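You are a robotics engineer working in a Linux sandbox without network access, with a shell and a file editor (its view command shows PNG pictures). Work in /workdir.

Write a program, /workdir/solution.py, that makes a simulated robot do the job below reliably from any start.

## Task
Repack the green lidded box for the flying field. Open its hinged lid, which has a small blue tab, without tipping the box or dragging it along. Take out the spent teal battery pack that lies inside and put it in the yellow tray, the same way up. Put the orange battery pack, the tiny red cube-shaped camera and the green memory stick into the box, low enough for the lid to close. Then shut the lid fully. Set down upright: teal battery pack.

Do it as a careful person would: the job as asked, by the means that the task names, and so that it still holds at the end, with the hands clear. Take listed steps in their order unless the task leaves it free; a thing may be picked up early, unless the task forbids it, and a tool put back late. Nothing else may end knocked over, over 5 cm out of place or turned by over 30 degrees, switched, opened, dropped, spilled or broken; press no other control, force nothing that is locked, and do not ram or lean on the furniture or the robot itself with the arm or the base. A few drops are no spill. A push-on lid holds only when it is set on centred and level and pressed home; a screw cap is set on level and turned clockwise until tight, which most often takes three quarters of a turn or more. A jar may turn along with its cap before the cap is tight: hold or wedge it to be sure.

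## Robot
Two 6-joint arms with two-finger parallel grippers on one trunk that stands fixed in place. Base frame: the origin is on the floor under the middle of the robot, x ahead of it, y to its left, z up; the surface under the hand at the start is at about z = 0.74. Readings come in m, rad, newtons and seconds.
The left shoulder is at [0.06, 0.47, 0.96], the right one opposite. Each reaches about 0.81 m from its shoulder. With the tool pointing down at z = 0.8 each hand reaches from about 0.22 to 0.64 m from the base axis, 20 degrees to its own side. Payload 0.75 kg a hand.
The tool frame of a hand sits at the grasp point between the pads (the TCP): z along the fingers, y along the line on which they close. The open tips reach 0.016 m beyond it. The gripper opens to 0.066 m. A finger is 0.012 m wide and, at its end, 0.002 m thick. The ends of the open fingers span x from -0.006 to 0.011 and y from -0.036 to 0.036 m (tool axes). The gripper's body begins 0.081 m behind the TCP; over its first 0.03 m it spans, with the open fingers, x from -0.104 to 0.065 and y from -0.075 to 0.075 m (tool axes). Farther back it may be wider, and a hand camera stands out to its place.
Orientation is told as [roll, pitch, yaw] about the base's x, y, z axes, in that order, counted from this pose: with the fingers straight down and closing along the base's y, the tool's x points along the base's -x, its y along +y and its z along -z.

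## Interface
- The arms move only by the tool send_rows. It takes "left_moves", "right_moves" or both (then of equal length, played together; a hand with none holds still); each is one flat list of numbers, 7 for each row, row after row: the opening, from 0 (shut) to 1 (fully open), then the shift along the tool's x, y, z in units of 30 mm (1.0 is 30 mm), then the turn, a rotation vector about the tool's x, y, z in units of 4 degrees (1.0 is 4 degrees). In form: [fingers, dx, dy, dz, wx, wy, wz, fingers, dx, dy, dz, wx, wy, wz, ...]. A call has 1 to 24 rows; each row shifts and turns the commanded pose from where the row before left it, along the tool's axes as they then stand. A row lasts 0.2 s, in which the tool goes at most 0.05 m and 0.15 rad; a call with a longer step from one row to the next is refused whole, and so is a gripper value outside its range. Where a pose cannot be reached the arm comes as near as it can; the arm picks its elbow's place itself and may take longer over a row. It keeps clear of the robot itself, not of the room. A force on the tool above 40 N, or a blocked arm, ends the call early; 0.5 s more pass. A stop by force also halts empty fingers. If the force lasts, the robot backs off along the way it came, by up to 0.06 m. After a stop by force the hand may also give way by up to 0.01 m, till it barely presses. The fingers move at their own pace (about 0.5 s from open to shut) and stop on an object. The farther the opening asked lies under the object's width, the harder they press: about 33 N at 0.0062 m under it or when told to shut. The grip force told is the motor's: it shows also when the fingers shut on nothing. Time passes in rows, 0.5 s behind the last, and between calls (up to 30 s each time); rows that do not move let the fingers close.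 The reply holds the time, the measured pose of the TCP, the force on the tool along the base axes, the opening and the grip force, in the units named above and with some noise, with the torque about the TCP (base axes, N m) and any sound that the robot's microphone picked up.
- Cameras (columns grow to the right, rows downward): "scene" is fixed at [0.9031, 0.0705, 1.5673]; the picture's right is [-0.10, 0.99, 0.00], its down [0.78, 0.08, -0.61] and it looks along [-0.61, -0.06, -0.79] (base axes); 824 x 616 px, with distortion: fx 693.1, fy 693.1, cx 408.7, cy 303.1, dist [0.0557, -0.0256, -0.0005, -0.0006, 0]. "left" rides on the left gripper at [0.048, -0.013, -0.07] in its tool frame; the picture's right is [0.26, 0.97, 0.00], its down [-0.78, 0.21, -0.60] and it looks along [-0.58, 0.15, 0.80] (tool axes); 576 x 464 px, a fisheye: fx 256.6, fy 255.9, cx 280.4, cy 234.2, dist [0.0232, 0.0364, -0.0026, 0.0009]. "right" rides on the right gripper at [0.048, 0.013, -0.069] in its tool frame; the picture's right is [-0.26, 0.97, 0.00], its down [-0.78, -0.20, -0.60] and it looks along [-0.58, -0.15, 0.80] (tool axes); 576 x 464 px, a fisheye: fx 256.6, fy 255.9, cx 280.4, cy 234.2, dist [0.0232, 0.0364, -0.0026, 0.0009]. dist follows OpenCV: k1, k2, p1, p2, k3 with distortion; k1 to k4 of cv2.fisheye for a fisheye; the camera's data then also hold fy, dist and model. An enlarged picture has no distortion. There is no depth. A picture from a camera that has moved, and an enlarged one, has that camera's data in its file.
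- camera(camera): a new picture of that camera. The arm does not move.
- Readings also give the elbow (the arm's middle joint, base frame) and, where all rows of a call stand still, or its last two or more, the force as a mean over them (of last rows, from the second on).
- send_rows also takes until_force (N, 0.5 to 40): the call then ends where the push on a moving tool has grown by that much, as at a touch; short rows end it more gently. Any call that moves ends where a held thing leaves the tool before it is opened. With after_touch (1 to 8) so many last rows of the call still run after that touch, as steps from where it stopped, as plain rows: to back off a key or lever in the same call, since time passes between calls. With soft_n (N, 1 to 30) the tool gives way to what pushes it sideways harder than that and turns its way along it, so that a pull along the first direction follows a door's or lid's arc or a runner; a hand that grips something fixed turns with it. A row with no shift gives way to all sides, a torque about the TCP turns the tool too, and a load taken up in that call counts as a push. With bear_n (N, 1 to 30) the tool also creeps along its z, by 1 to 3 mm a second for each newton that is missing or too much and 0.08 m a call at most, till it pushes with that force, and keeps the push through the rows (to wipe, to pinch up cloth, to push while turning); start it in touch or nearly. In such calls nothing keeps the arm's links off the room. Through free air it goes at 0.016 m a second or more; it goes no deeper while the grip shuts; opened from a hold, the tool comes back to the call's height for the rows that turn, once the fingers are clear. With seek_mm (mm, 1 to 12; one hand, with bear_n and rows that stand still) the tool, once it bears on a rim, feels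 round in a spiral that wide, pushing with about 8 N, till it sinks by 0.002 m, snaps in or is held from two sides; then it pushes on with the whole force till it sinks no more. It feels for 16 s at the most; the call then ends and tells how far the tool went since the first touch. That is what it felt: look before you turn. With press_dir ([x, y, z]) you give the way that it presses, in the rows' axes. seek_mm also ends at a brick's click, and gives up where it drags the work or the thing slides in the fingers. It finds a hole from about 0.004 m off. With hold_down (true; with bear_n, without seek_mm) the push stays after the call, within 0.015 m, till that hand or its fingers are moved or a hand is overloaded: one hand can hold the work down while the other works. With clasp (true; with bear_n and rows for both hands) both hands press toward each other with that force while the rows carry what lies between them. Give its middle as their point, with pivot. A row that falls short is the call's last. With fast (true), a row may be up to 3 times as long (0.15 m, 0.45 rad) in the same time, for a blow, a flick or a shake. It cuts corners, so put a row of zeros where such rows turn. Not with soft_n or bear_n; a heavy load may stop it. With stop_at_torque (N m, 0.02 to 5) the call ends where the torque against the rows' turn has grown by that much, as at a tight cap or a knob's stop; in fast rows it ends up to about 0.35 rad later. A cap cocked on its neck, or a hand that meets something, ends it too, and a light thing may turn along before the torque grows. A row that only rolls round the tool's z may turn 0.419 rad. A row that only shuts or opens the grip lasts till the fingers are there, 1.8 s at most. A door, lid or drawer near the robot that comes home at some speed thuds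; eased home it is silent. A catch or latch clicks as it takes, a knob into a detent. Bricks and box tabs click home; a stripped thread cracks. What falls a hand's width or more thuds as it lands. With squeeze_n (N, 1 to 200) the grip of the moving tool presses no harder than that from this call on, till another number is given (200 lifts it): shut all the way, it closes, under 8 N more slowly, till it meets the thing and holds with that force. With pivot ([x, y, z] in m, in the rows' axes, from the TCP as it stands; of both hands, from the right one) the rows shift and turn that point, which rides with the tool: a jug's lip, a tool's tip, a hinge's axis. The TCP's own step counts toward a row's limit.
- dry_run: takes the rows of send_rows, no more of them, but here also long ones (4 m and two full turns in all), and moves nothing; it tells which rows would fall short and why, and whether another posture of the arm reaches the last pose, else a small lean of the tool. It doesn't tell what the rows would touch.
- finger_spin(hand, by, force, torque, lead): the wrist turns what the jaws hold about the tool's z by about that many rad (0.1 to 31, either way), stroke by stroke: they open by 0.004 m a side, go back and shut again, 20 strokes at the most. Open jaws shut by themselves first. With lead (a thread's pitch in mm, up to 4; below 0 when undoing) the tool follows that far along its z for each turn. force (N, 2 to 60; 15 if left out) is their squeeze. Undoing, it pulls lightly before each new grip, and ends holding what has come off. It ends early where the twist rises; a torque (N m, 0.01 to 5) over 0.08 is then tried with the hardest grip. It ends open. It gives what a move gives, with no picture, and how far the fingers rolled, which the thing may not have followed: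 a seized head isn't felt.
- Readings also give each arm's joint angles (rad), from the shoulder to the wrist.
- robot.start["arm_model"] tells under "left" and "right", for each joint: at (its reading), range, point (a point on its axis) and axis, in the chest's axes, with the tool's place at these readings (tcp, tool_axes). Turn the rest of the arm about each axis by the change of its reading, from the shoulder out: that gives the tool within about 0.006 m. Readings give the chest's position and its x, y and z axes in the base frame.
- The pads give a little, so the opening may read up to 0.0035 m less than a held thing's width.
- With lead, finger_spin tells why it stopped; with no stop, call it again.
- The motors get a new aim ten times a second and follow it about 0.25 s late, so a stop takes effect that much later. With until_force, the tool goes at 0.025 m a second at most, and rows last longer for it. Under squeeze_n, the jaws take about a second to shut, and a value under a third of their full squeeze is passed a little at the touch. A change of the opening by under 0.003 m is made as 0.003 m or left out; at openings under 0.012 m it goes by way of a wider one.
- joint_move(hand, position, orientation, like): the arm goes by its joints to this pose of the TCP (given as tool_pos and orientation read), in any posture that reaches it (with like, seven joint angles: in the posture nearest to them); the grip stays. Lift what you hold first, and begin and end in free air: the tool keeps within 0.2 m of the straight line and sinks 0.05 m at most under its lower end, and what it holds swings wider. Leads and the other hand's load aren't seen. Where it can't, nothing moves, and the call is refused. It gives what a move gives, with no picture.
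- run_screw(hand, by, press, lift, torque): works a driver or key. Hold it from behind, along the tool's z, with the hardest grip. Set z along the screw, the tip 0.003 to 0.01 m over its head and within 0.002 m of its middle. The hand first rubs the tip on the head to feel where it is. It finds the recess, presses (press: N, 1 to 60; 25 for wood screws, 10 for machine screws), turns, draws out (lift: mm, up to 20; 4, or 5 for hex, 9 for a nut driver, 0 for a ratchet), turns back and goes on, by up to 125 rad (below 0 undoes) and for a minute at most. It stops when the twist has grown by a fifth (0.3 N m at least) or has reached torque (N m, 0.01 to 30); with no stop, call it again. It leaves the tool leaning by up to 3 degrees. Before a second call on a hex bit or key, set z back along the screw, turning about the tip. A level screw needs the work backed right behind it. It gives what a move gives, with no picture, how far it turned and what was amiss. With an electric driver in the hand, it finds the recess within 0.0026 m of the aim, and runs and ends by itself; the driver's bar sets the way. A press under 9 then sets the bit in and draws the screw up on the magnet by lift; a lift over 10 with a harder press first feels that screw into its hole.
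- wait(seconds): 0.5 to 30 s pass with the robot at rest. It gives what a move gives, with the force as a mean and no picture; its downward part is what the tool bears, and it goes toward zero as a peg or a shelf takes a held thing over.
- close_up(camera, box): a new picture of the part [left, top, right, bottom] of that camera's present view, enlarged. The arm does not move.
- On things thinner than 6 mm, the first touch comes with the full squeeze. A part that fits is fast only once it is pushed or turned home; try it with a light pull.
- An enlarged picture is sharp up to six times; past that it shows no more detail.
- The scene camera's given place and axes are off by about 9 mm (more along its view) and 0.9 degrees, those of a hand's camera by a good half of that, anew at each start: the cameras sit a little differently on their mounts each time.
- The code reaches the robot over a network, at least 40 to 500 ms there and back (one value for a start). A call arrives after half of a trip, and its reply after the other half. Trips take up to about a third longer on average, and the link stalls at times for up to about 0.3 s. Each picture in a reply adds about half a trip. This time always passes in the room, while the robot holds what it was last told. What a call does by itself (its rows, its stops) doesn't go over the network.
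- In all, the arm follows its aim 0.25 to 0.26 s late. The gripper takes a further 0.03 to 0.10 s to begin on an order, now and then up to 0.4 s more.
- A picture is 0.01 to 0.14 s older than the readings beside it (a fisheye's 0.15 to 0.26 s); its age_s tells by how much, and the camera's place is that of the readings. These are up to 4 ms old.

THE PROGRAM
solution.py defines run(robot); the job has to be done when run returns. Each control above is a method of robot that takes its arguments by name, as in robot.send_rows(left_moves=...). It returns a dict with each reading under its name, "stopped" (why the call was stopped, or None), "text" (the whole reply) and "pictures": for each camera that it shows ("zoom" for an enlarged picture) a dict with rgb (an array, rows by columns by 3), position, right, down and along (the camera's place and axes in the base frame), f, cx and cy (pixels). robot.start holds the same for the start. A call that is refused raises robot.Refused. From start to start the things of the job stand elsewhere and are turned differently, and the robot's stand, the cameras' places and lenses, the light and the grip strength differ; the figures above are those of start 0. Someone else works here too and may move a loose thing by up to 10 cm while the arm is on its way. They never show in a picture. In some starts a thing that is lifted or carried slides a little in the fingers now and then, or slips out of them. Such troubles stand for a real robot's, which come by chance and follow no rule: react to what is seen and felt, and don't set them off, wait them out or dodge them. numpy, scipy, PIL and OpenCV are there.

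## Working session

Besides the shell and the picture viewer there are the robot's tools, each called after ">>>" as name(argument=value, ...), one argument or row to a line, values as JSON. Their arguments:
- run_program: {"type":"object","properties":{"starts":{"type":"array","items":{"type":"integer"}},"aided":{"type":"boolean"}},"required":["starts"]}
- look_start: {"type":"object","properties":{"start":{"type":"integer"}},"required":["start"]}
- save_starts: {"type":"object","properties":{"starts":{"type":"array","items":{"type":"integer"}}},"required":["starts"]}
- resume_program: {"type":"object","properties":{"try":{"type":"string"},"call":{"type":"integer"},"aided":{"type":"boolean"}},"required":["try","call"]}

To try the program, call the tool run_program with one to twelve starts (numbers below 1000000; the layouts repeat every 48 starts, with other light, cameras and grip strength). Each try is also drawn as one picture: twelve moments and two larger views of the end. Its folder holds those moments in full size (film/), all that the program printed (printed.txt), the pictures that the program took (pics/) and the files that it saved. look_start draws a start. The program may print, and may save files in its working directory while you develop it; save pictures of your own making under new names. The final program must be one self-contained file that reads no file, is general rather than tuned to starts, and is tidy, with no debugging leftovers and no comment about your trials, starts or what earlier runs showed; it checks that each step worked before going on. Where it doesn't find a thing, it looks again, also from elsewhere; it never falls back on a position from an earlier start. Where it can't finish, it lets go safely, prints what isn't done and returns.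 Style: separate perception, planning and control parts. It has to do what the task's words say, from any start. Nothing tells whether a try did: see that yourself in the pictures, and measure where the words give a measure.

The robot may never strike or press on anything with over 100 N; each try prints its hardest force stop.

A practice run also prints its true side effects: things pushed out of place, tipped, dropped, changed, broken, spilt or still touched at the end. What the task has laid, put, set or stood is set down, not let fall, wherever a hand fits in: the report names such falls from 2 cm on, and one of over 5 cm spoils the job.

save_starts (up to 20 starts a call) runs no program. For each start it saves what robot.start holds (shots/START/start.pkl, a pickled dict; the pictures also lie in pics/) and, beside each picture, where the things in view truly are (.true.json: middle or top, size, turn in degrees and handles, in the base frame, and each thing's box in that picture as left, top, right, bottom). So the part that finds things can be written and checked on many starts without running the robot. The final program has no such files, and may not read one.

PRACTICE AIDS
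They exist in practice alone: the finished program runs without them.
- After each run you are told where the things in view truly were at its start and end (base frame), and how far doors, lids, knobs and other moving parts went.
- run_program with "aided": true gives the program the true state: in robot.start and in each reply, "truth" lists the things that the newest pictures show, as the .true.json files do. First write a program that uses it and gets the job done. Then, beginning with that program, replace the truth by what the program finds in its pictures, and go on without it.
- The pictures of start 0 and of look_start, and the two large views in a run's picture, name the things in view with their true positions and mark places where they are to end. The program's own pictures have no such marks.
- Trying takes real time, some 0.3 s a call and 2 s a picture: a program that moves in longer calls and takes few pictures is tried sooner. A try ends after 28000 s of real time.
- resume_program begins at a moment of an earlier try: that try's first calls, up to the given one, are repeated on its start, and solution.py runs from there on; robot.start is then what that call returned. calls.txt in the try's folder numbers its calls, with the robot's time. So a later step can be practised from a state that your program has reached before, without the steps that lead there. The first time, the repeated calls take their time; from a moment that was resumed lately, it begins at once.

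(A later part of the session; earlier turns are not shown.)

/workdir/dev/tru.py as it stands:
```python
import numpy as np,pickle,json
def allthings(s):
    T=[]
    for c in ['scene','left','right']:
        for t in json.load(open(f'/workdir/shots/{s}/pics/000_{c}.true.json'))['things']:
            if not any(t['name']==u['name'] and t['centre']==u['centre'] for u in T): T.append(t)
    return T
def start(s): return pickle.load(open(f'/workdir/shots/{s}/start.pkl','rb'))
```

```bash
cd /workdir && cat src/x_control.py && cat dev/catch_run.py && cat dev/ex.py && cat dev/load.py
```

```text
# ----------------------------------------------------------------------------
# Control
# ----------------------------------------------------------------------------

OPEN_WIDTH = 0.066
ROW_SHIFT, ROW_TURN = 0.03, rad(4)


class Arm:
    """One arm: what it reads, what it is told, and what is known of the errors between the two and the truth."""

    SAG = np.array([0, 3.18, 1.5, 19, 9, 0]) * 1e-3
    PLAY = np.array([2.5, 11, 7, 3, 3.4, 3.2]) * 1e-3
    PLAY_BY_WEIGHT = np.array([0, 1.2, 0, 0, 0, 0]) * 1e-3
    STIFFNESS = np.array([172.0, 320.0, 370.0, 62.0, 130.0, 30.0])

    def __init__(self, start, side):
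        self.side = side
        self.kin = Kinematics(start, side)
        self.offset, self.flex, self.shift = np.zeros(6), np.zeros(6), np.zeros(3)
        self.read(start)
        self.opening = self.width
        self.forget_command()

    def read(self, reply):
        """Take the joints from the readings, sharpened by the steadier reading of the tool's pose."""
        q = self.kin.from_reading(reply[self.side + "_joint angles"])
        position, tool = self.kin.pose(q)
        told = Rotation.from_euler("xyz", reply[self.side + "_orientation"]).as_matrix() @ DOWN
        miss = np.r_[reply[self.side + "_tool_pos"] - position, turn_vector(told @ tool.T)]
        jac = self.kin.jacobian(q)
        self.q = q + jac.T @ np.linalg.solve(jac @ jac.T + np.diag([0.01] * 3 + [0.1] * 3), miss)
        self.force = np.array(reply[self.side + "_wrist_force"])
        self.width = reply[self.side + "_width"]
        self.grip_force = reply[self.side + "_grip_force"]

    def forget_command(self):
        """After a stop the robot takes the pose that it has reached as its command."""
        self.aim, self.goal = self.q.copy(), self.q.copy()
        self.way, self.trim, self.load = np.zeros((3, 6))

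    def true_joints(self, q):
        return q + self.offset + self.flex * self.kin.weight(q)

    def pose(self, q=None):
        """True position and axes of the tool at these (or the present) joint readings."""
        position, tool = self.kin.pose(self.true_joints(self.q if q is None else q))
        return position + self.shift, tool

    def point(self, local, q=None):
        position, tool = self.pose(q)
        return position + tool @ local

    def solve(self, position, tool, near=None, margin=0.03):
        """Joint readings at which the tool truly has this pose, or None."""
        q = self.kin.solve(position - self.shift, tool, near, margin)
        return None if q is None else q - self.offset - self.flex * self.kin.weight(q)

    def line(self, position, tool=None, step=0.02, since=None):
        """Joint path on which the tool goes straight to a pose, or None if the arm cannot follow."""
        q = self.goal if since is None else since
        begin, axes = self.pose(q)
        swing = np.zeros(3) if tool is None else turn_vector(tool @ axes.T)
        count = int(max(np.linalg.norm(position - begin), 0.2 * np.linalg.norm(swing)) / step - 1e-6) + 1
        path = []
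        for share in np.arange(1, count + 1) / count:
            q = self.solve(begin + share * (position - begin), turn(share * swing) @ axes, q)
            if q is None:
                return None
            path.append(q)
        return path

    def torques(self, force, local=np.zeros(3)):
        """Joint torques with which a point of the tool pushes on something with this force."""
        return self.kin.jacobian(self.q).T @ np.r_[force, np.cross(self.pose()[1] @ local, force)]

    def aim_for(self, q, load=None):
        """The command that brings the joints to q against sag and friction, there to exert these torques."""
        load = self.load if load is None else load
        change = q - self.goal + (load - self.load) / self.STIFFNESS
        self.way = np.where(abs(change) > 3e-4, np.sign(change), self.way)
        self.goal, self.load = q, load
        weight = self.kin.weight(q)
        friction = self.way * (self.PLAY + self.PLAY_BY_WEIGHT * abs(weight))
        return q - self.SAG * weight + friction + load / self.STIFFNESS + self.trim

    def rows_needed(self, begin, end):
        (p0, p1), (r0, r1) = self.kin.pose(np.array([begin, end]))
        return int(max(np.linalg.norm(p1 - p0) / 0.045, np.linalg.norm(turn_vector(r1 @ r0.T)) / 0.135)) + 1

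    def row(self, aim, opening):
        (p0, p1), (r0, r1) = self.kin.pose(np.array([self.aim, aim]))
        self.aim = aim
        share = np.clip(opening / OPEN_WIDTH, 0, 1)
        return [float(v) for v in (share, *(r0.T @ (p1 - p0) / ROW_SHIFT), *(turn_vector(r0.T @ r1) / ROW_TURN))]


class Rig:
    """Both arms and the link to the robot."""

    def __init__(self, robot):
        self.robot = robot
        self.left, self.right = self.arms = [Arm(robot.start, side) for side in ("left", "right")]
        self.reply = robot.start

    def take(self, reply):
        self.reply = reply
        for arm in self.arms:
            arm.read(reply)
            if reply["stopped"]:
                arm.forget_command()
        return not reply["stopped"]

    def play(self, steps, **options):
        """Play {arm: [(joints, opening, load), ...]}, a step a row; False if the robot stopped early."""
        rows = {arm: [] for arm in steps}
        for index in range(max(len(s) for s in steps.values())):
            moves = {}
            for arm, path in steps.items():
                q, opening, load = path[min(index, len(path) - 1)]
                moves[arm] = (arm.aim, arm.aim_for(q, load))
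                arm.opening = arm.opening if opening is None else opening
            count = max(arm.rows_needed(*move) for arm, move in moves.items())
            for arm, (begin, end) in moves.items():
                rows[arm] += [arm.row(aim, arm.opening) for aim in np.linspace(begin, end, count + 1)[1:]]
        for first in range(0, len(next(iter(rows.values()))), 24):
            moves = {arm.side + "_moves": sum(r[first:first + 24], []) for arm, r in rows.items()}
            if not self.take(self.robot.send_rows(**moves, **options)):
                return False
        return True

    def follow(self, arm, path, opening=None, **options):
        return self.play({arm: [(q, opening, None) for q in path]}, **options)

    def jump(self, arm, q):
        """Let the robot bring the arm to q by its joints; this also fixes its command."""
        position, tool = arm.kin.pose(q)
        orientation = Rotation.from_matrix(tool @ DOWN).as_euler("xyz")
        done = self.take(self.robot.joint_move(hand=arm.side, position=position.tolist(),
                                               orientation=orientation.tolist(), like=arm.kin.to_reading(q)))
        arm.forget_command()
        if done:
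            arm.aim = q.copy()
        return done

    def settle(self, arm, tolerance=0.0012):
        """In free air, take out what the arm still lacks of its goal."""
        for _ in range(3):
            if np.linalg.norm(arm.pose()[0] - arm.pose(arm.goal)[0]) < tolerance:
                break
            lack = arm.goal - arm.q
            arm.trim = np.clip(arm.trim + 0.8 * lack * (np.sign(lack) == arm.way), -0.03, 0.03)
            goal, arm.goal = arm.goal, arm.goal - lack * (abs(lack) > 0.002)
            if not self.follow(arm, [goal]):
                return False
        return True
exec(open('/workdir/dev/ex.py').read())
def run(robot):
    b,g,st,to=setup(robot); r,l=g.right,g.left; log=[]
    def T(): 
        t={t['name']:t for t in g.reply['truth']}; return t['battery safe lid']['now'],t['battery safe']['tilt']
    L=ori(-1,30,-1); M=np.array([-.002,0,.016])
    to(l,b+[-.04,.12,.16],L,M,jump=True,opening=0.066); to(l,b+[-.04,.086,.055],L,M)
    w=.046; R=rot_z(rad(-3))@rot_y(rad(24))@ori(1,50,1); sg=np.sign(R[0,1]); B=np.array([.009,-sg*(w/2+.001),.016]); A=np.array([.009,sg*w/2,.016])
    to(r,b+[-.05,-.11,.17],R,B,jump=True,opening=w); to(r,b+[-.05,-.105,.062],R,B,settle=False); to(r,b+[-.05,-.086,.062],R,B)
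    def show(tag):
        p=r.point(B); print(tag,'B',(p-b)*1e3,'lag %.1f'%((p[2]-r.point(B,r.goal)[2])*1e3),'A',(r.point(A)-b)*1e3,'lag %.1f'%((r.point(A)[2]-r.point(A,r.goal)[2])*1e3),r.force,'tq%.2f'%g.reply['right_torque'][1],'L',(l.point(M)-b)*1e3,T(),*[l for l in g.reply['text'].split('\n') if not l.startswith(('left','right','chest','t:'))])
    to(l,b+[-.04,.080,.055],L,M,settle=False,step=.003); to(r,b+[-.05,-.080,.062],R,B,settle=False,step=.003)
    def squeeze(H,V): g.play({r:[(r.goal,None,r.torques(H*Y-V*Z,B))]*2,l:[(l.goal,None,l.torques(-H*Y,M))]*2})
    squeeze(8,0); squeeze(16,0); show('squeezed')
    for k in range(7):
        g.follow(r,r.line(r.pose(r.goal)[0]+.002*Z,step=.002)); show('up')
    g.follow(r,r.line(r.pose(r.goal)[0]+(r.point(B)-r.point(B,r.goal))[2]*Z,step=.002))
    squeeze(22,4); show('down'); squeeze(25,6); show('down')
    robot.camera(camera='right')
    for k in range(14):
        pb=r.point(B,r.goal); R=rot_y(rad(-1.5))@r.pose(r.goal)[1]
        g.follow(r,r.line(pb-R@B,R,step=.002)); show('roll')
        if T()[0]>2.5 or T()[1]>4 or g.reply['stopped']: break
    robot.camera(camera='right'); robot.camera(camera='scene')
    g.play({a:[(a.goal,None,a.load*k) for k in (.6,.3,0)] for a in (r,l)}); show('free'); st('free',B,M)
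    to(r,r.point(B)+[0,-.03,0],r.pose()[1],B,settle=False,step=.003); st('out',B,M)
import pickle
exec(open('/workdir/dev/old_geometry.py').read()); exec(open('/workdir/dev/old_control.py').read())
np.set_printoptions(suppress=True,linewidth=220,precision=1)
CAL=pickle.load(open('/workdir/dev/cal.pkl','rb'))
def setup(robot,S=None):
    if S is not None: robot.start={**pickle.load(open(f'/workdir/shots/{S}/start.pkl','rb')),**robot.start}
    b=np.array({t['name']:t for t in robot.start['truth']}['battery safe']['centre']); b[2]=0.74
    S={0.544:0}.get(round(b[0],3),13) if S is None else S; g=Rig(robot)
    for a in g.arms:
        x=CAL[S,a.side]; a.offset=x[:6]*a.kin.signs; a.flex=x[12:18]; a.shift=x[18:21]
    def st(tag,pr=(0.004,0,.016),pl=(0.004,0,.016)):
        T={t['name']:t for t in g.reply['truth']}; B=T['battery safe']; r,l=g.right,g.left
        print(tag,'R',(r.point(np.array(pr))-b)*1000,r.force,'w%.1f g%.0f'%(r.width*1e3,r.grip_force),'L',(l.point(np.array(pl))-b)*1000,l.force,'box',(np.array(B['centre'])-b-[0,0,.035])*1000,B['yaw'],B['tilt'],'lid',T['battery safe lid']['now'],*[l for l in g.reply['text'].split('\n') if not l.startswith(('left','right','chest','t:'))])
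        return T
    def to(a,p,R,local=(0,0,0),jump=False,opening=None,step=0.02,settle=True):
        p=np.array(p,float)-R@np.array(local,float)
        if jump:
            q=a.solve(p,R); assert q is not None,('unreachable',a.side); g.jump(a,q)
        path=a.line(p,R,step); assert path is not None,('no line',a.side)
        g.follow(a,path,opening)
        if settle: g.settle(a)
    return b,g,st,to
def ori(m,t,edge,az=0):
    R=frame(np.array([0,m*np.sin(rad(t)),-np.cos(rad(t))]),X)
    return rot_z(rad(-m*az))@(R@rot_z(np.pi) if R[2,0]*edge<0 else R)
import pickle,time,sys,json,glob
for _f in sorted(glob.glob('/workdir/src/[a-e]_*.py')):
    exec(compile(open(_f).read(),_f,'exec'))
from tru import allthings,start
np.set_printoptions(suppress=True,linewidth=220,precision=1)
NAMES={'box':'battery safe','tray':'yellow reject tray','orange pack':'battery pack','camera':'mini camera','stick':'memory stick'}
def draw(pic,world,scale=1):
    im=np.ascontiguousarray(np.clip(pic.rgb[...,::-1]*200,0,255).astype('uint8')); im=cv2.resize(im,None,fx=scale,fy=scale,interpolation=cv2.INTER_CUBIC)
    for n in world.floors:
        for c,_ in world[n].outlines(pic.eye):
            rim=np.linspace(c,np.roll(c,-1,0),8,endpoint=False,axis=1)
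            cv2.polylines(im,[np.rint(((pic.pixels(rim)+.5)*scale-.5)*8).astype(np.int32)],True,(255,0,255) if n in pic.found else (255,255,0),1,cv2.LINE_AA,3)
    return im
def errs(world,T,rel=True):
    out={}
    for n,t in NAMES.items():
        if t not in T: continue
        if n not in world: out[n]=None; continue
        p=world[n].pose; out[n]=np.r_[(p[:2]-T[t]['centre'][:2])*1e3,np.degrees(wrap(p[2]-rad(T[t]['yaw']),min(np.pi,SHAPES[n].symmetry)))]
    return out
```

```bash
cd /workdir && cat src/b_perception.py
```

```text
# ----------------------------------------------------------------------------
# Perception
# ----------------------------------------------------------------------------

TABLE_Z = 0.74
BOX_HALF = np.array([0.12, 0.08])
BOX_HEIGHT, BOX_FLOOR, TRAY_FLOOR = 0.07, 0.004, 0.002
HINGE = np.array([0.0, 0.081, 0.071])
TAB = np.array([0.0, -0.086, 0.073])


class Part:
    """A convex piece of a thing. One with a `facing` is a face that shows only from that side."""

    def __init__(self, corners, hinged=False, facing=None):
        self.corners, self.hinged, self.facing = corners, hinged, facing
        self.low, self.high = corners.min(0), corners.max(0)

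    def outline(self, eye):
        """The corners on the outline as seen from `eye`, in turn, or None."""
        toward = np.clip(eye, self.low, self.high) - eye
        if not toward.any() or (self.facing is not None and unit(toward) @ self.facing > -0.05):
            return None
        flat = (self.corners - eye) @ frame(toward, np.roll(toward, 1) + [0.3, -0.2, 0.1])
        order = cv2.convexHull((flat[:, :2] / flat[:, 2:]).astype(np.float32), returnPoints=False)
        return self.corners[order[:, 0]] if len(order) > 2 else None


class Shape:
    """The coloured part of a thing, with its origin under its middle; `size` is that of the whole thing."""

    def __init__(self, colour, size, parts, symmetry=np.pi, mark=None, capped=False, slack=0.0008):
        self.colour, self.size, self.parts = colour, np.array(size), parts
        self.symmetry, self.mark, self.capped, self.slack = symmetry, mark, capped, slack
        self.convex = not any(part.hinged for part in parts)


def pack_shape(colour, height):
    x, y = 0.0315, 0.017
    faces = [Part(block([-x, -y, height], [x, y, height]), facing=Z)]
    faces += [Part(block([-x, s * y, 0.001], [x, s * y, height]), facing=s * Y) for s in (-1, 1)]
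    return Shape(colour, (0.074, 0.035, height), faces, capped=True)


def finger_shape(width):
    """The ends of both fingers, in the tool frame."""
    sections = [(0.016, -0.0011, 0.0089, -0.0009, 0.0004), (-0.024, -0.0147, 0.0177, 0.0024, 0.0161)]
    corners = np.vstack([block([x0, y0 + width / 2, z], [x1, y1 + width / 2, z]) for z, x0, x1, y0, y1 in sections])
    return Shape("dark", (0.03, width, 0.04), [Part(corners * [1, s, 1]) for s in (-1, 1)])


SHAPES = {
    "box": Shape("green", (0.24, 0.16, 0.074), [
        Part(np.vstack([rounded(0.1186, 0.0786, 0.0104, 0.0), rounded(0.12, 0.08, 0.0104, BOX_HEIGHT)])),
        Part(block([-0.12, -0.161, 0.0], [0.12, 0.0, 0.0025]), hinged=True)],
        mark=("teal", block(TAB - [0.008, 0.001, 0], TAB + [0.008, 0.001, 0.002])), slack=0.0002),
    "tray": Shape("yellow", (0.12, 0.10, 0.02), [
        Part(np.vstack([rounded(0.058, 0.048, 0.008, 0.0), rounded(0.06, 0.05, 0.008, 0.02)]))]),
    "orange pack": pack_shape("orange", 0.038),
    "teal pack": pack_shape("teal", 0.044),
    "stick": Shape("green", (0.061, 0.017, 0.008), [
        Part(np.vstack([rounded(0.0185, 0.0085, 0.002, z) for z in (0.001, 0.007)]))]),
    "camera": Shape("red", (0.041, 0.019, 0.019), [
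        Part(np.vstack([rounded(0.0095, 0.0095, 0.002, z) for z in (0.001, 0.018)]))],
        symmetry=np.pi / 2, mark=("dark", block([0.014, -0.003, 0.01], [0.017, 0.003, 0.014]))),
}


class Placed:
    """A shape at a pose: x, y, yaw and the angle of the lid, if it has one."""

    def __init__(self, shape, pose, floor=TABLE_Z):
        self.shape, self.pose, self.floor = shape, np.array(pose, float), floor
        self.origin, self.axes = np.array([pose[0], pose[1], floor]), rot_z(pose[2])
        self.hinge, self.lid_axes = self.origin + self.axes @ HINGE, self.axes @ rot_x(-pose[3])

    def point(self, local):
        return self.origin + np.asarray(local, float) @ self.axes.T

    def lid_point(self, local):
        """Where the point that has these box coordinates when the lid is shut is now."""
        return self.hinge + (np.asarray(local, float) - HINGE) @ self.lid_axes.T

    def local(self, points):
        return (points - self.origin) @ self.axes

    def covers(self, point):
        return bool(np.all(abs(self.local(point)[:2]) < self.shape.size[:2] / 2))

    def outlines(self, eye):
        for part in self.shape.parts:
            origin, axes = (self.hinge, self.lid_axes) if part.hinged else (self.origin, self.axes)
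            corners = part.outline((eye - origin) @ axes)
            if corners is not None:
                yield origin + corners @ axes.T, part.hinged

    def misses(self, eye, rays):
        """For each ray: its angle outside the outline, how far off the outline is there, and the angle's
        derivatives by a shift and a turn of the camera and by the pose."""
        miss, hinged = np.full(len(rays), 1.0), np.zeros(len(rays))
        normal, start, edge = np.tile(np.eye(3)[:, None], (1, len(rays), 1))
        for corners, on_lid in self.outlines(eye):
            starts, edges = corners - eye, np.roll(corners, -1, 0) - corners
            normals = unit(np.cross(edges, starts))
            angles = rays @ normals.T
            nearer = angles.max(1) < miss
            k = angles.argmax(1)[nearer]
            miss[nearer], hinged[nearer] = angles.max(1)[nearer], on_lid
            normal[nearer], start[nearer], edge[nearer] = normals[k], starts[k], edges[k]
        across = np.cross(rays, edge)
        depth = (np.cross(start, edge) * across).sum(1) / ((across ** 2).sum(1) + 1e-15)
        depth = np.clip(depth, *np.sort([np.linalg.norm(p, axis=1) for p in (start, start + edge)], 0) * [[0.4], [1]])
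        spot, pull = eye + rays * depth[:, None], normal / depth[:, None]
        by_yaw = np.cross(pull, spot - self.origin)[:, 2]
        by_lid = np.cross(spot - self.hinge, pull) @ self.axes[:, 0] * hinged
        return miss, depth, np.column_stack([pull, np.cross(rays, normal), -pull[:, :2], by_yaw, by_lid])


class Picture:
    """A white-balanced picture with its colour masks and its camera's place and lens."""

    HUES = {"red": (-22, 8, 0.36), "orange": (8, 30, 0.36), "yellow": (36, 66, 0.4),
            "green": (92, 162, 0.24), "teal": (172, 215, 0.2)}

    def __init__(self, data):
        u, _, vt = np.linalg.svd(np.column_stack([data["right"], data["down"], data["along"]]))
        self.eye, self.axes = np.array(data["position"], float), u @ vt
        self.focal, self.centre = np.array([data["f"], data["fy"]]), np.array([data["cx"], data["cy"]])
        self.matrix = np.array([[data["f"], 0, data["cx"]], [0, data["fy"], data["cy"]], [0, 0, 1]])
        self.dist, self.fisheye = np.array(data["dist"], float), data["model"] == "fisheye"
        rgb = cv2.GaussianBlur(data["rgb"].astype(np.float32), (0, 0), 0.8)
        top = rgb.max(2)
        grey = top - rgb.min(2) < 0.25 * top
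        self.rgb = rgb / np.median(rgb[grey & (top >= np.percentile(top[grey], 80))], 0)
        hue, saturation, self.value = cv2.split(cv2.cvtColor(self.rgb, cv2.COLOR_RGB2HSV))
        chroma = saturation * self.value
        self.masks = {name: ((hue - low) % 360 < high - low) & (chroma > np.clip(least * self.value, 0.05, least / 2))
                      for name, (low, high, least) in self.HUES.items()}
        self.masks["dark"] = (chroma < 0.06) & (self.value < 0.33)
        pale = (saturation < 0.24) & (chroma < 0.1) & (self.value > 0.33)
        _, labels, stats, _ = cv2.connectedComponentsWithStats(pale.astype(np.uint8))
        self.masks["table"] = pale & (stats[labels, cv2.CC_STAT_AREA] > 2500)
        rows, columns = np.indices(top.shape)
        self.usable = np.pad(np.ones(np.subtract(top.shape, 12), bool), 6)
        if self.fisheye:
            self.usable &= np.hypot(columns - self.centre[0], rows - self.centre[1]) < 1.06 * self.focal[0]

    def fisheye_radius(self, angle):
        return angle * np.polyval([*self.dist[::-1], 1.0], angle ** 2)

    def rays(self, pixels):
        pixels = np.asarray(pixels, float).reshape(-1, 2)
        if not self.fisheye:
            flat = cv2.undistortPoints(pixels[:, None], self.matrix, self.dist)[:, 0]
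            return unit(np.c_[flat, np.ones(len(flat))]) @ self.axes.T
        flat, table = (pixels - self.centre) / self.focal, np.linspace(0, 1.5, 150)
        angle = np.interp(np.linalg.norm(flat, axis=1), self.fisheye_radius(table), table)
        return np.c_[unit(flat) * np.sin(angle)[:, None], np.cos(angle)] @ self.axes.T

    def pixels(self, points):
        local = (np.reshape(points, (-1, 3)) - self.eye) @ self.axes
        angle = np.arctan2(np.hypot(local[:, 0], local[:, 1]), local[:, 2])
        if self.fisheye:
            return unit(local[:, :2]) * self.fisheye_radius(np.minimum(angle, 1.8))[:, None] * self.focal + self.centre
        radius = np.tan(np.minimum(angle, 0.9))
        radius *= np.polyval([*self.dist[[4, 1, 0]], 1.0], radius ** 2)
        return unit(local[:, :2]) * radius[:, None] * self.focal + self.centre

    def on_level(self, pixels, z):
        rays = self.rays(pixels)
        return self.eye + rays * ((z - self.eye[2]) / np.minimum(rays[:, 2:], -1e-3))

    def sample(self, image, pixels):
        """The image's values at these pixels; zero outside the picture."""
        column, row = np.moveaxis(np.clip(np.rint(pixels).astype(int), 0, np.array(image.shape[::-1]) - 1), -1, 0)
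        return image[row, column] * self.usable[row, column]

    def shows(self, mask, points):
        """The share of these points that fall on the mask."""
        return self.sample(self.masks[mask], self.pixels(points)).mean()

    def silhouette(self, placed, grown=0):
        image = np.zeros(self.value.shape, np.uint8)
        for corners, _ in placed.outlines(self.eye):
            rim = np.linspace(corners, np.roll(corners, -1, 0), 8, endpoint=False, axis=1)
            cv2.fillPoly(image, [np.rint(self.pixels(rim) * 8).astype(np.int32)], 1, shift=3)
        return cv2.dilate(image, disc(grown)) > 0

    def patches(self, mask, shape):
        """The patches of a mask that are on the table and about large enough to be this shape, with their middles."""
        gap = 2 + int(shape.capped * 0.005 * self.focal[0] / max(self.eye[2] - TABLE_Z, 0.1))
        closed = cv2.morphologyEx((mask & self.usable).astype(np.uint8), cv2.MORPH_CLOSE, disc(gap))
        _, labels, stats, middles = cv2.connectedComponentsWithStats(closed)
        chosen = []
        for label in 1 + np.argsort(-stats[1:, cv2.CC_STAT_AREA])[:6]:
            spot = self.on_level(middles[label], TABLE_Z + shape.size[2])[0]
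            area = stats[label, cv2.CC_STAT_AREA] * (np.linalg.norm(spot - self.eye) / self.focal[0]) ** 2
            if 0.04 < area / shape.size[:2].prod() < 5 and Clutter.spans(spot):
                chosen.append(label)
        if chosen and not shape.convex:
            return [(np.isin(labels, chosen), np.average(middles[chosen], 0, stats[chosen, cv2.CC_STAT_AREA]))]
        return [(labels == label, middles[label]) for label in chosen]

    def rim(self, mask, backdrop, convex=False):
        """Points on the mask's border, to a part of a pixel, where one of the backdrops lies beyond it."""
        contours = cv2.findContours(mask.astype(np.uint8), cv2.RETR_EXTERNAL, cv2.CHAIN_APPROX_NONE)[0]
        points = np.vstack(contours)[:, 0]
        points = points[::len(points) // 500 + 1]
        if convex:
            depth = cv2.distanceTransform(hull(mask).astype(np.uint8), cv2.DIST_L2, 3)
            points = points[depth[points[:, 1], points[:, 0]] < 2.1 + 0.06 * depth.max()]
        slopes = np.gradient(cv2.GaussianBlur(mask.astype(np.float32), (0, 0), 2.0))
        outward = -unit(np.column_stack([slope[points[:, 1], points[:, 0]] for slope in slopes[::-1]]))
        steps = np.arange(-2.5, 3.1, 0.5)
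        across = (points[:, None] + outward[:, None] * steps[:, None]).astype(np.float32)
        profile = cv2.remap(self.rgb, across[..., 0], across[..., 1], cv2.INTER_LINEAR)
        inner, change = profile[:, :1], profile[:, -1:] - profile[:, :1]
        passed = np.clip(((profile - inner) * change).sum(2) / ((change ** 2).sum(2) + 1e-9), 0, 1)
        border = points + outward * (steps[-1] + 0.25 - 0.5 * passed.sum(1))[:, None]
        beyond = np.any([self.masks[name] for name in backdrop], 0)
        return border[self.sample(beyond, across[:, -1]) & self.sample(beyond, points + 4.5 * outward)]


def disc(radius):
    return cv2.getStructuringElement(cv2.MORPH_ELLIPSE, (2 * radius + 1,) * 2)


def hull(mask):
    image = np.zeros(mask.shape, np.uint8)
    return cv2.fillConvexPoly(image, cv2.convexHull(cv2.findNonZero(mask.astype(np.uint8))), 1) > 0


class Fit:
    """A shape's pose and the camera's error (shift, turn), fitted together to the rays along the shape's outline."""

    def __init__(self, placed, eye, rays, pixel, camera_spread, pose_spread):
        prior = np.zeros((10, 10))
        prior[:6, :6], prior[6:, 6:] = np.linalg.inv(camera_spread), np.diag(np.power(pose_spread, -2.0))
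        start, change = placed.pose, np.zeros(10)
        for reach in (30, 20, 12, 8, 5, 3, 2, 2, 1.5, 1.5, 1.5):
            miss, depth, slopes = placed.misses(eye + change[:3], rays @ turn(change[3:6]).T)
            noise = np.hypot(0.6 * pixel, 0.0004 / depth)
            weight = min(0.25, 24 / len(rays)) / noise ** 2 / (1 + (miss / (reach * noise)) ** 2) ** 2
            information = slopes.T @ (weight[:, None] * slopes) + prior
            change -= np.linalg.solve(information, slopes.T @ (weight * miss) + prior @ change)
            placed = Placed(placed.shape, start + change[6:], placed.floor)
        self.placed, self.camera, self.spread = placed, change[:6], np.linalg.inv(information)
        self.agreement = np.mean(abs(miss) < 2.5 * noise)
        self.strain = change[:6] @ prior[:6, :6] @ change[:6]


class World:
    """Kalman filter over the poses of the things and the errors of the cameras and arms."""

    SCENE, SHAKE = slice(0, 6), slice(6, 12)
    SCENE_SPREAD = np.r_[[0.008] * 3, [0.012] * 3]
    SHAKE_SPREAD = np.r_[[0.0007] * 3, [0.0025] * 3]

    def __init__(self, models):
        spreads = [self.SCENE_SPREAD, self.SHAKE_SPREAD] + [model.SPREAD for model in models]
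        spreads += [np.ones(4)] * (len(SHAPES) + 1)
        ends = np.cumsum([len(spread) for spread in spreads])
        slots = [slice(begin, end) for begin, end in zip(ends[1:], ends[2:])]
        self.slots = dict(zip([*models, *SHAPES, "sighting"], slots))
        self.mean, self.spread = np.zeros(ends[-1]), np.diag(np.concatenate(spreads) ** 2)
        for model in models:
            model.errors = self.mean[self.slots[model]]
        self.floors = {}
        self.clutter = Clutter()

    def __contains__(self, name):
        return name in self.floors

    def __getitem__(self, name):
        return Placed(SHAPES[name], self.mean[self.slots[name]], self.floors[name])

    def forget(self, name):
        self.floors.pop(name, None)

    def reset(self, slot, mean, spread):
        self.spread[slot], self.spread[:, slot] = 0.0, 0.0
        self.mean[slot], self.spread[slot, slot] = mean, np.diag(np.square(spread))

    def expect(self, name, pose, floor):
        """The robot has just put a thing about here."""
        self.floors[name] = floor
        self.reset(self.slots[name], pose, [0.005, 0.005, 0.1, 1e-3])

    def disturb(self, name, lid=None):
        """The robot has touched a thing, and may have left its lid at about this angle."""
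        slot = self.slots[name]
        self.spread[slot, slot] += np.diag(np.square([0.004, 0.004, 0.03, 0.0]))
        if lid is not None:
            self.reset(slice(slot.stop - 1, slot.stop), lid, [0.2])

    def floor_under(self, picture, pixel, height):
        """Where a thing of this height that shows at this pixel stands, and what it stands in."""
        spot = picture.on_level(pixel, TABLE_Z + 0.8 * height)[0]
        if "box" in self and self["box"].pose[3] > 0.5 and self["box"].covers(spot):
            return spot, TABLE_Z + BOX_FLOOR, ["green"]
        if "tray" in self and self["tray"].covers(spot):
            return spot, TABLE_Z + TRAY_FLOOR, ["yellow"]
        return spot, TABLE_Z, []

    def observe(self, data, model=None, q=None, width=None, carried=None):
        """Learn from a picture of the scene camera, or of the camera on this arm. Returns the Picture;
        its `found` names the things that it showed."""
        picture = Picture(data)
        view = View(self, picture, model, q)
        if model and not carried:
            self.find_fingers(view, width)
        taken = np.zeros(picture.value.shape, bool)
        picture.found = []
        for name in SHAPES:
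            if name != carried and self.find(name, view, ~taken):
                picture.found.append(name)
                self.turn_by_mark(name, picture)
            if name == "box" and name in self:
                tab = Shape("teal", (0, 0, 0), [Part(block(TAB - HINGE - 0.018, TAB - HINGE + 0.018), hinged=True)])
                taken = picture.masks["green"] & picture.silhouette(self[name], 3)
                taken |= picture.masks["teal"] & picture.silhouette(Placed(tab, self[name].pose))
        if not carried:
            self.clutter.add(picture, [self[name] for name in self.floors])
        return picture

    def find_fingers(self, view, width):
        """The fingertips in the picture show how the camera sits on the hand."""
        picture, slot = view.picture, self.slots[view.model]
        position, tool = view.model.pose(view.q)
        rim = picture.rim(picture.value < 0.42, ["table", "green", "yellow"])
        rays, eye = picture.rays(rim) @ tool, (picture.eye - position) @ tool
        fingers = Placed(finger_shape(width), np.zeros(4), 0.0)
        mount = np.eye(len(self.mean))[slot][ArmModel.CAMERA]
        spread = mount @ self.spread @ mount.T
        tips = unit([[0.004, s * width / 2, 0.016] for s in (-1, 1)] - eye)
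        near = (rays @ tips.T).max(1) > np.cos(0.17)
        near &= abs(fingers.misses(eye, rays)[0]) < 0.02 + 25 * np.sqrt(np.diag(spread)[:3].min())
        if near.sum() > 50:
            fit = Fit(fingers, eye, rays[near], 1 / picture.focal[0], spread, [1e-4, 1e-4, 1e-3, 1e-3])
            if fit.agreement > 0.8 and fit.strain < 25:
                self.absorb(fit, mount, spread)
                view.update()

    def find(self, name, view, free):
        """Look for a thing among the patches of its colour, and take in the best sighting."""
        shape, picture = SHAPES[name], view.picture
        sightings = []
        for patch, middle in picture.patches(picture.masks[shape.colour] & free, shape):
            spot, floor, holder = self.floor_under(picture, middle, shape.size[2])
            if name in ("box", "tray"):
                floor, holder = TABLE_Z, []
            rim = picture.rim(patch, ["table"] + ["dark"] * shape.capped + holder, shape.convex)
            if len(rim) < 12 or shape.colour in holder:
                continue
            for guess, pose_spread, familiar in self.guesses(name, spot, floor):
                fit = Fit(guess, picture.eye, picture.rays(rim), 1 / picture.focal[0], view.spread, pose_spread)
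                score, filled = view.score(fit, hull(patch) if shape.convex else patch)
                if score > 0:
                    sightings.append((score + 0.1 * familiar, filled, fit))
                if score > 0.85:
                    break
        for score, filled, fit in sorted(sightings, key=lambda sighting: -sighting[0])[:3]:
            if self.take_in(name, fit, view, convincing=score > 0.7 and filled > 0.55):
                return True
        return False

    def turn_by_mark(self, name, picture):
        """Of the poses that give the same outline, take the one in which the thing's mark lies right."""
        shape, placed = SHAPES[name], self[name]
        if shape.mark and placed.pose[3] < 0.2:
            colour, points = shape.mark
            turns = np.arange(0, 2 * np.pi, shape.symmetry)
            shares = [picture.shows(colour, placed.point(points @ rot_z(angle).T)) for angle in turns]
            if max(shares) > sorted(shares)[-2] + 0.3:
                self.mean[self.slots[name]][2] += turns[np.argmax(shares)]

    def guesses(self, name, spot, floor):
        """Poses to start a fit from: the last known one, then turned ones at the spot where the colour shows."""
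        shape, yaw, lid, lid_spread = SHAPES[name], 0.0, 0.0, 1e-3
        if name in self:
            x, y, yaw, lid = self[name].pose
            lid_spread = np.sqrt(np.diag(self.spread)[self.slots[name]][3])
            if np.hypot(x - spot[0], y - spot[1]) < 0.06 + shape.size[0] / 2:
                for angle in [lid] + [0.1, 0.7, 1.3, 1.8] * int(lid_spread > 0.1):
                    yield Placed(shape, [x, y, yaw, angle], floor), [0.03, 0.03, 0.3, lid_spread], True
        for turned in np.arange(0, shape.symmetry, np.pi / 4):
            yield Placed(shape, [*spot[:2], yaw + turned, lid], floor), [0.03, 0.03, 0.5, lid_spread], False

    def absorb(self, fit, slopes, spread):
        """Hand what a fit found out about the camera on to all that the camera's place depends on."""
        gain = self.spread @ slopes.T @ np.linalg.inv(spread)
        self.mean += gain @ fit.camera
        self.spread -= gain @ (spread - fit.spread[:6, :6]) @ gain.T
        return gain

    def take_in(self, name, fit, view, convincing):
        """Merge a sighting with what was known of the thing. One that does not agree with it counts only
        if it is convincing; then the thing has been moved."""
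        new, old = self.slots["sighting"], self.slots[name]
        before = self.mean.copy(), self.spread.copy()
        gain = self.absorb(fit, view.slopes, view.spread)
        view.update(fit.camera)
        self.mean[new], self.spread[:, new] = fit.placed.pose, gain @ fit.spread[:6, 6:]
        self.spread[new] = self.spread[:, new].T
        self.spread[new, new] = fit.spread[6:, 6:]
        accepted = name in self and self.merge(new, old, SHAPES[name]) or convincing
        if accepted:
            self.mean[old], self.spread[old] = self.mean[new], self.spread[new]
            self.spread[:, old] = self.spread[:, new]
            self.floors[name] = fit.placed.floor
        else:
            self.mean[:], self.spread = before
        view.update()
        return accepted

    def merge(self, new, old, shape):
        """Tell the filter that two poses are one, unless they lie too far apart for that."""
        slopes = np.eye(len(self.mean))[new][:3] - np.eye(len(self.mean))[old][:3]
        gap = slopes @ self.mean
        gap[2] = wrap(gap[2], shape.symmetry)
        self.mean[new][2] = self.mean[old][2] + gap[2]
        slack = shape.slack * np.array([1, 1, 2 / shape.size[0]])
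        gap_spread = slopes @ self.spread @ slopes.T + np.diag(slack ** 2)
        if gap @ np.linalg.solve(gap_spread, gap) > 20:
            return False
        gain = self.spread @ slopes.T @ np.linalg.inv(gap_spread)
        self.mean -= gain @ gap
        self.spread -= gain @ gap_spread @ gain.T
        return True


class View:
    """Keeps a picture's camera where the filter believes it to be, and tells how sure that is."""

    def __init__(self, world, picture, model, q):
        self.world, self.picture, self.model, self.q = world, picture, model, q
        self.told = picture.eye, picture.axes
        world.reset(world.SHAKE, 0.0, world.SHAKE_SPREAD * (1.0 if model else 0.2))
        self.update()

    def place(self):
        """The camera's position and axes by the filter's present mean."""
        (eye, axes), mean = self.told, self.world.mean
        if self.model:
            (told, told_tool), (position, tool) = self.model.kin.pose(self.q), self.model.pose(self.q)
            mount = self.model.errors[ArmModel.CAMERA]
            eye = position + tool @ ((eye - told) @ told_tool + mount[:3])
            axes = tool @ turn(mount[3:]) @ told_tool.T @ axes
        error = mean[World.SHAKE] + (0.0 if self.model else mean[World.SCENE])
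        return eye + error[:3], turn(error[3:]) @ axes

    def update(self, fitted=None):
        """Follow a change of the mean. What it lacks of a fitted correction is put down to this picture alone."""
        world, picture = self.world, self.picture
        if fitted is not None:
            eye, axes = self.place()
            world.mean[World.SHAKE] += np.r_[picture.eye + fitted[:3] - eye,
                                             turn_vector(turn(fitted[3:]) @ picture.axes @ axes.T)]
        picture.eye, picture.axes = self.place()
        self.slopes = np.zeros((6, len(world.mean)))
        self.slopes[:, World.SHAKE] = np.eye(6)
        for index in range(len(world.mean))[world.slots[self.model] if self.model else World.SCENE]:
            world.mean[index] += 1e-5
            eye, axes = self.place()
            world.mean[index] -= 1e-5
            self.slopes[:, index] = np.r_[eye - picture.eye, turn_vector(axes @ picture.axes.T)] / 1e-5
        self.spread = self.slopes @ world.spread @ self.slopes.T

    def score(self, fit, patch):
        """How well a fit explains a patch of colour, from 0 (not at all) to 1, and how much of it the patch fills."""
        picture = self.picture
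        place = picture.eye, picture.axes
        picture.eye, picture.axes = place[0] + fit.camera[:3], turn(fit.camera[3:]) @ place[1]
        inside, grown = picture.silhouette(fit.placed) & picture.usable, picture.silhouette(fit.placed, 2)
        picture.eye, picture.axes = place
        core = cv2.erode(inside.astype(np.uint8), disc(2)) > 0
        spilt = (patch & ~grown).sum() / patch.sum()
        filled = (inside & (cv2.dilate(patch.astype(np.uint8), disc(1)) > 0)).sum() / max(inside.sum(), 1)
        bare = (core & picture.masks["table"] & ~patch).sum() / max(core.sum(), 1)
        if fit.agreement < 0.6 or spilt > 0.25 or filled < 0.25 or bare > 0.3 or fit.strain > 30:
            return 0.0, filled
        return fit.agreement * (1 - spilt) * (1 - 0.5 * bare) * min(1.0, 0.6 + 0.6 * filled), filled


def envelope(placed):
    """A thing with a margin round it that takes in its marks and caps."""
    half = placed.shape.size / 2 + [0.004, 0.004, 0]
    parts = [Part(block(-half * [1, 1, 0], half * [1, 1, 2]))]
    parts += [Part(block(part.low - [0.004, 0.014, 0.004], part.high + 0.005), hinged=True)
              for part in placed.shape.parts if part.hinged]
    return Placed(Shape(placed.shape.colour, placed.shape.size, parts), placed.pose, placed.floor)


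class Clutter:
    """Map of how high anything that is no part of the job may stand on the table, and of where the table is bare."""

    LOW, HIGH, CELL = np.array([0.1, -0.55]), np.array([0.85, 0.55]), 0.005
    LEVELS = np.arange(0.0, 0.121, 0.01)

    def __init__(self):
        lines = [np.arange(low + self.CELL / 2, high, self.CELL) for low, high in zip(self.LOW, self.HIGH)]
        self.feet = np.stack(np.meshgrid(*lines, [TABLE_Z], indexing="ij"), -1)[:, :, 0]
        self.bounds = []
        self.heights = np.zeros(self.feet.shape[:2])
        self.bare, self.shaded = np.zeros((2, *self.heights.shape), bool)

    @classmethod
    def spans(cls, spot):
        return bool(np.all((spot[:2] > cls.LOW) & (spot[:2] < cls.HIGH)))

    def height_at(self, points):
        cells = np.clip((points[..., :2] - self.LOW) / self.CELL, 0, np.array(self.heights.shape) - 1).astype(int)
        return self.heights[cells[..., 0], cells[..., 1]]

    def add(self, picture, known):
        """Whatever stands on a cell shows, from its foot to its top, within the sharp edges of the picture."""
        _, labels, stats, _ = cv2.connectedComponentsWithStats((picture.value < 0.37).astype(np.uint8))
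        blind = (labels > 0) & (stats[labels, cv2.CC_STAT_AREA] > 6000)
        blind = (cv2.dilate((blind | ~picture.usable).astype(np.uint8), disc(5)) > 0)
        for placed in known:
            blind |= picture.silhouette(envelope(placed), 5)
        smooth = cv2.GaussianBlur(picture.value, (0, 0), 1.0)
        edges = (np.hypot(*np.gradient(smooth)) > 0.022 * (smooth + 0.3)) & ~blind
        edges = cv2.morphologyEx(edges.astype(np.uint8), cv2.MORPH_CLOSE, disc(2))
        stuff = np.zeros(edges.shape, np.uint8)
        for contour in cv2.findContours(edges, cv2.RETR_EXTERNAL, cv2.CHAIN_APPROX_SIMPLE)[0]:
            if cv2.contourArea(contour) > 25:
                cv2.fillConvexPoly(stuff, cv2.convexHull(contour), 1)
        pixels = picture.pixels(self.feet).reshape(*self.heights.shape, 2)
        shown, covered = picture.sample(~blind, pixels), picture.sample(stuff > 0, pixels)
        self.bare |= shown & ~covered & picture.sample(picture.masks["table"], pixels)
        columns = self.feet[shown & covered][:, None] + self.LEVELS[:, None] * Z
        hidden = ~picture.sample(~blind & (stuff == 0), picture.pixels(columns)).reshape(-1, len(self.LEVELS))
        bound = np.where(shown, 0.0, np.inf)
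        bound[shown & covered] = np.cumprod(hidden, 1).sum(1) * self.LEVELS[1]
        self.bounds.append(bound)
        for placed in known:
            reach = placed.shape.size[:2] / 2 + 0.5 * placed.shape.size[2]
            self.shaded |= np.all(abs(placed.local(self.feet)[..., :2]) < reach, -1)
        ranked = np.sort(self.bounds, 0)
        heights = np.take_along_axis(ranked, np.isfinite(ranked).sum(0)[None] // 2, 0)[0]
        self.heights = ndimage.maximum_filter(np.where(np.isfinite(heights) & ~self.shaded, heights, 0.0), 3)
```

```bash
cd /workdir && cat dev/tpl.py dev/tru.py dev/mp.py dev/tp.py; ls runs; cat runs/028*/printed.txt | head -60; cat runs/028*/calls.txt | head -20
```

```text
from load import *
def truthworld(s):
    st=start(s); T={t['name']:t for t in allthings(s)}; M={k:ArmModel(st,k) for k in('left','right')}; w=World(list(M.values()))
    try: w.clutter=pickle.load(open(f'/tmp/cl{s}.pkl','rb'))
    except Exception:
        w.observe(st['pictures']['scene'])
        for k,m in M.items(): w.observe(st['pictures'][k],m,m.joints(st),st[k+'_width'])
        w.clutter.bounds=[]; pickle.dump(w.clutter,open(f'/tmp/cl{s}.pkl','wb'))
    M={k:ArmModel(st,k) for k in('left','right')}
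    th={}
    for n,t in NAMES.items():
        y=rad(T[t]['yaw']); c=np.array(T[t]['centre'][:2])
        if n=='camera': y-=np.pi/2; c=c-0.0055*np.array([np.cos(y),np.sin(y)])
        th[n]=Placed(SHAPES[n],[*c,y,0])
    return M,th,w.clutter
if __name__=='__main__':
  for s in [int(a) for a in sys.argv[1:]] or range(48):
    M,th,cl=truthworld(s); t0=time.time()
    th['teal pack']=Placed(SHAPES['teal pack'],[*th['box'].pose[:2],0,0],TABLE_Z+BOX_FLOOR)
    ob=Obstacles(th,cl,{m:rest_joints(m) for m in M.values()}); out=[]
    def spf(n): return (lambda m:spots_in_tray(th['tray'])) if n=='teal pack' else (lambda m:spots_in_box(th['box'],n,{'orange pack':2,'camera':1,'stick':0}[n],[k.kin.shoulder for k in M.values()]))
    def do(t,n):
        global ob
        g=t.grasp; path,pc=placings(ob,g,t.spots)[0]; ob=ob.changed(**{n:g.thing(path[0],t.spots.floor)})
        return '%s%.0f+%.0f p%d l%d s%d y%d'%(g.model.side[0],g.cost,pc,*g.choice[1:4],g.choice[5])
    for n in('orange pack','camera','stick'):
        later=ob.with_lid(LID_OPEN); c=min([g.cost for m in M.values() for g in grasps(later,n,m)],default=99)
        if c>6:
            now=[g for m in M.values() for g in grasps(ob,n,m)]
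            if now and min(g.cost for g in now)<c-3:
                t=staged_transfer(ob,later.changed(**{'teal pack':None}),now,M.values(),spf(n)); out.append('PRE '+n[:2]+' %.0f '%c+(do(t,n) if t.grasp else 'NONE'))
    ob=ob.with_lid(LID_OPEN)
    for n in('teal pack','orange pack','camera','stick'):
        o=n[:2]
        for k in range(3):
            t=best_transfer(ob,n,M.values(),spf(n))
            if t.grasp is None: o+=' NONE'+''.join(' %s%d'%(k[0],len(grasps(ob,n,m))) for k,m in M.items()); break
            o+=' '+do(t,n)
            if not t.staged: break
            o+=' >'
        out.append(o)
    print(s,'%.0fs'%(time.time()-t0),' | '.join(out),flush=True)
import numpy as np,pickle,json
def allthings(s):
    T=[]
    for c in ['scene','left','right']:
        for t in json.load(open(f'/workdir/shots/{s}/pics/000_{c}.true.json'))['things']:
            if not any(t['name']==u['name'] and t['centre']==u['centre'] for u in T): T.append(t)
    return T
def start(s): return pickle.load(open(f'/workdir/shots/{s}/start.pkl','rb'))
import cv2,numpy as np,glob,sys
# montage of a run's own pictures: mp.py RUN [first last] 
f=[x for x in sorted(glob.glob(f'/workdir/runs/{sys.argv[1]}*/pics/*.png')) if '/000_' not in x]
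if len(sys.argv)>2: f=[x for x in f if any(a in x.split('/')[-1] for a in sys.argv[2:])]
im=[cv2.imread(x) for x in f]; print([x.split('/')[-1] for x in f]); H=464 if len(im)<=3 else 330
im=[cv2.resize(i,(int(i.shape[1]*H/i.shape[0]),H),interpolation=cv2.INTER_AREA) for i in im]
n=3 if len(im)<=6 else 4; rows=[np.hstack(im[i:i+n]) for i in range(0,len(im),n)]; W=max(r.shape[1] for r in rows)
cv2.imwrite('/workdir/v/a.png',np.clip(np.vstack([np.pad(r,((0,0),(0,W-r.shape[1]),(0,0))) for r in rows])*1.3,0,255).astype('uint8'))
from load import *
S=[int(a) for a in sys.argv[1:]] or range(48); ims=[]
for s in S:
    st=start(s); T={t['name']:t for t in allthings(s)}; M={k:ArmModel(st,k) for k in('left','right')}; w=World(list(M.values())); t0=time.time()
    P=[w.observe(st['pictures']['scene'])]; ims.append(draw(P[-1],w))
    for k,m in M.items(): P.append(w.observe(st['pictures'][k],m,m.joints(st),st[k+'_width'])); ims.append(draw(P[-1],w))
    e=errs(w,T); b=e['box'] if e['box'] is not None else np.zeros(3)
    print(s,'%.1fs'%(time.time()-t0),'|'.join(''.join(n[:2] for n in p.found).ljust(10) for p in P),*[f"{n[:2]} "+('--' if v is None else '%.0f,%.0f,%.0f'%tuple(v-(b if n!='box' else 0))) for n,v in e.items()],'teal' if 'teal pack' in w else '')
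if len(S)<=3: cv2.imwrite('../v/a.png',np.vstack([np.hstack([cv2.resize(i,(int(i.shape[1]*464/i.shape[0]),464),interpolation=cv2.INTER_AREA) for i in ims[k:k+3]]) for k in range(0,len(ims),3)]))
004_start0
005_start0
005_start13
005_start6
006_start0
007_start0
008_start40
009_start40
010_start0
011_start0
012_start0
013_start0
014_start0
014_start13
015_start0
015_start13
016_start0
016_start13
017_start0
018_start0
018_start13
018_start6
019_start13
020_start13
021_start13
022_start13
023_start13
024_start13
025_start13
026_start13
027_start13
028_start13
1 1.6 s joint_move
2 2.9 s send_rows
3 4.0 s send_rows
4 5.1 s send_rows
5 6.2 s send_rows
6 6.7 s camera
7 7.5 s close_up
8 9.4 s joint_move
9 10.5 s send_rows
10 11.6 s send_rows
11 12.8 s send_rows
12 13.3 s camera
13 13.9 s close_up
14 16.1 s joint_move
15 17.3 s send_rows
16 18.4 s send_rows
17 20.3 s joint_move
18 21.5 s send_rows
19 22.6 s send_rows
20 23.9 s send_rows
```

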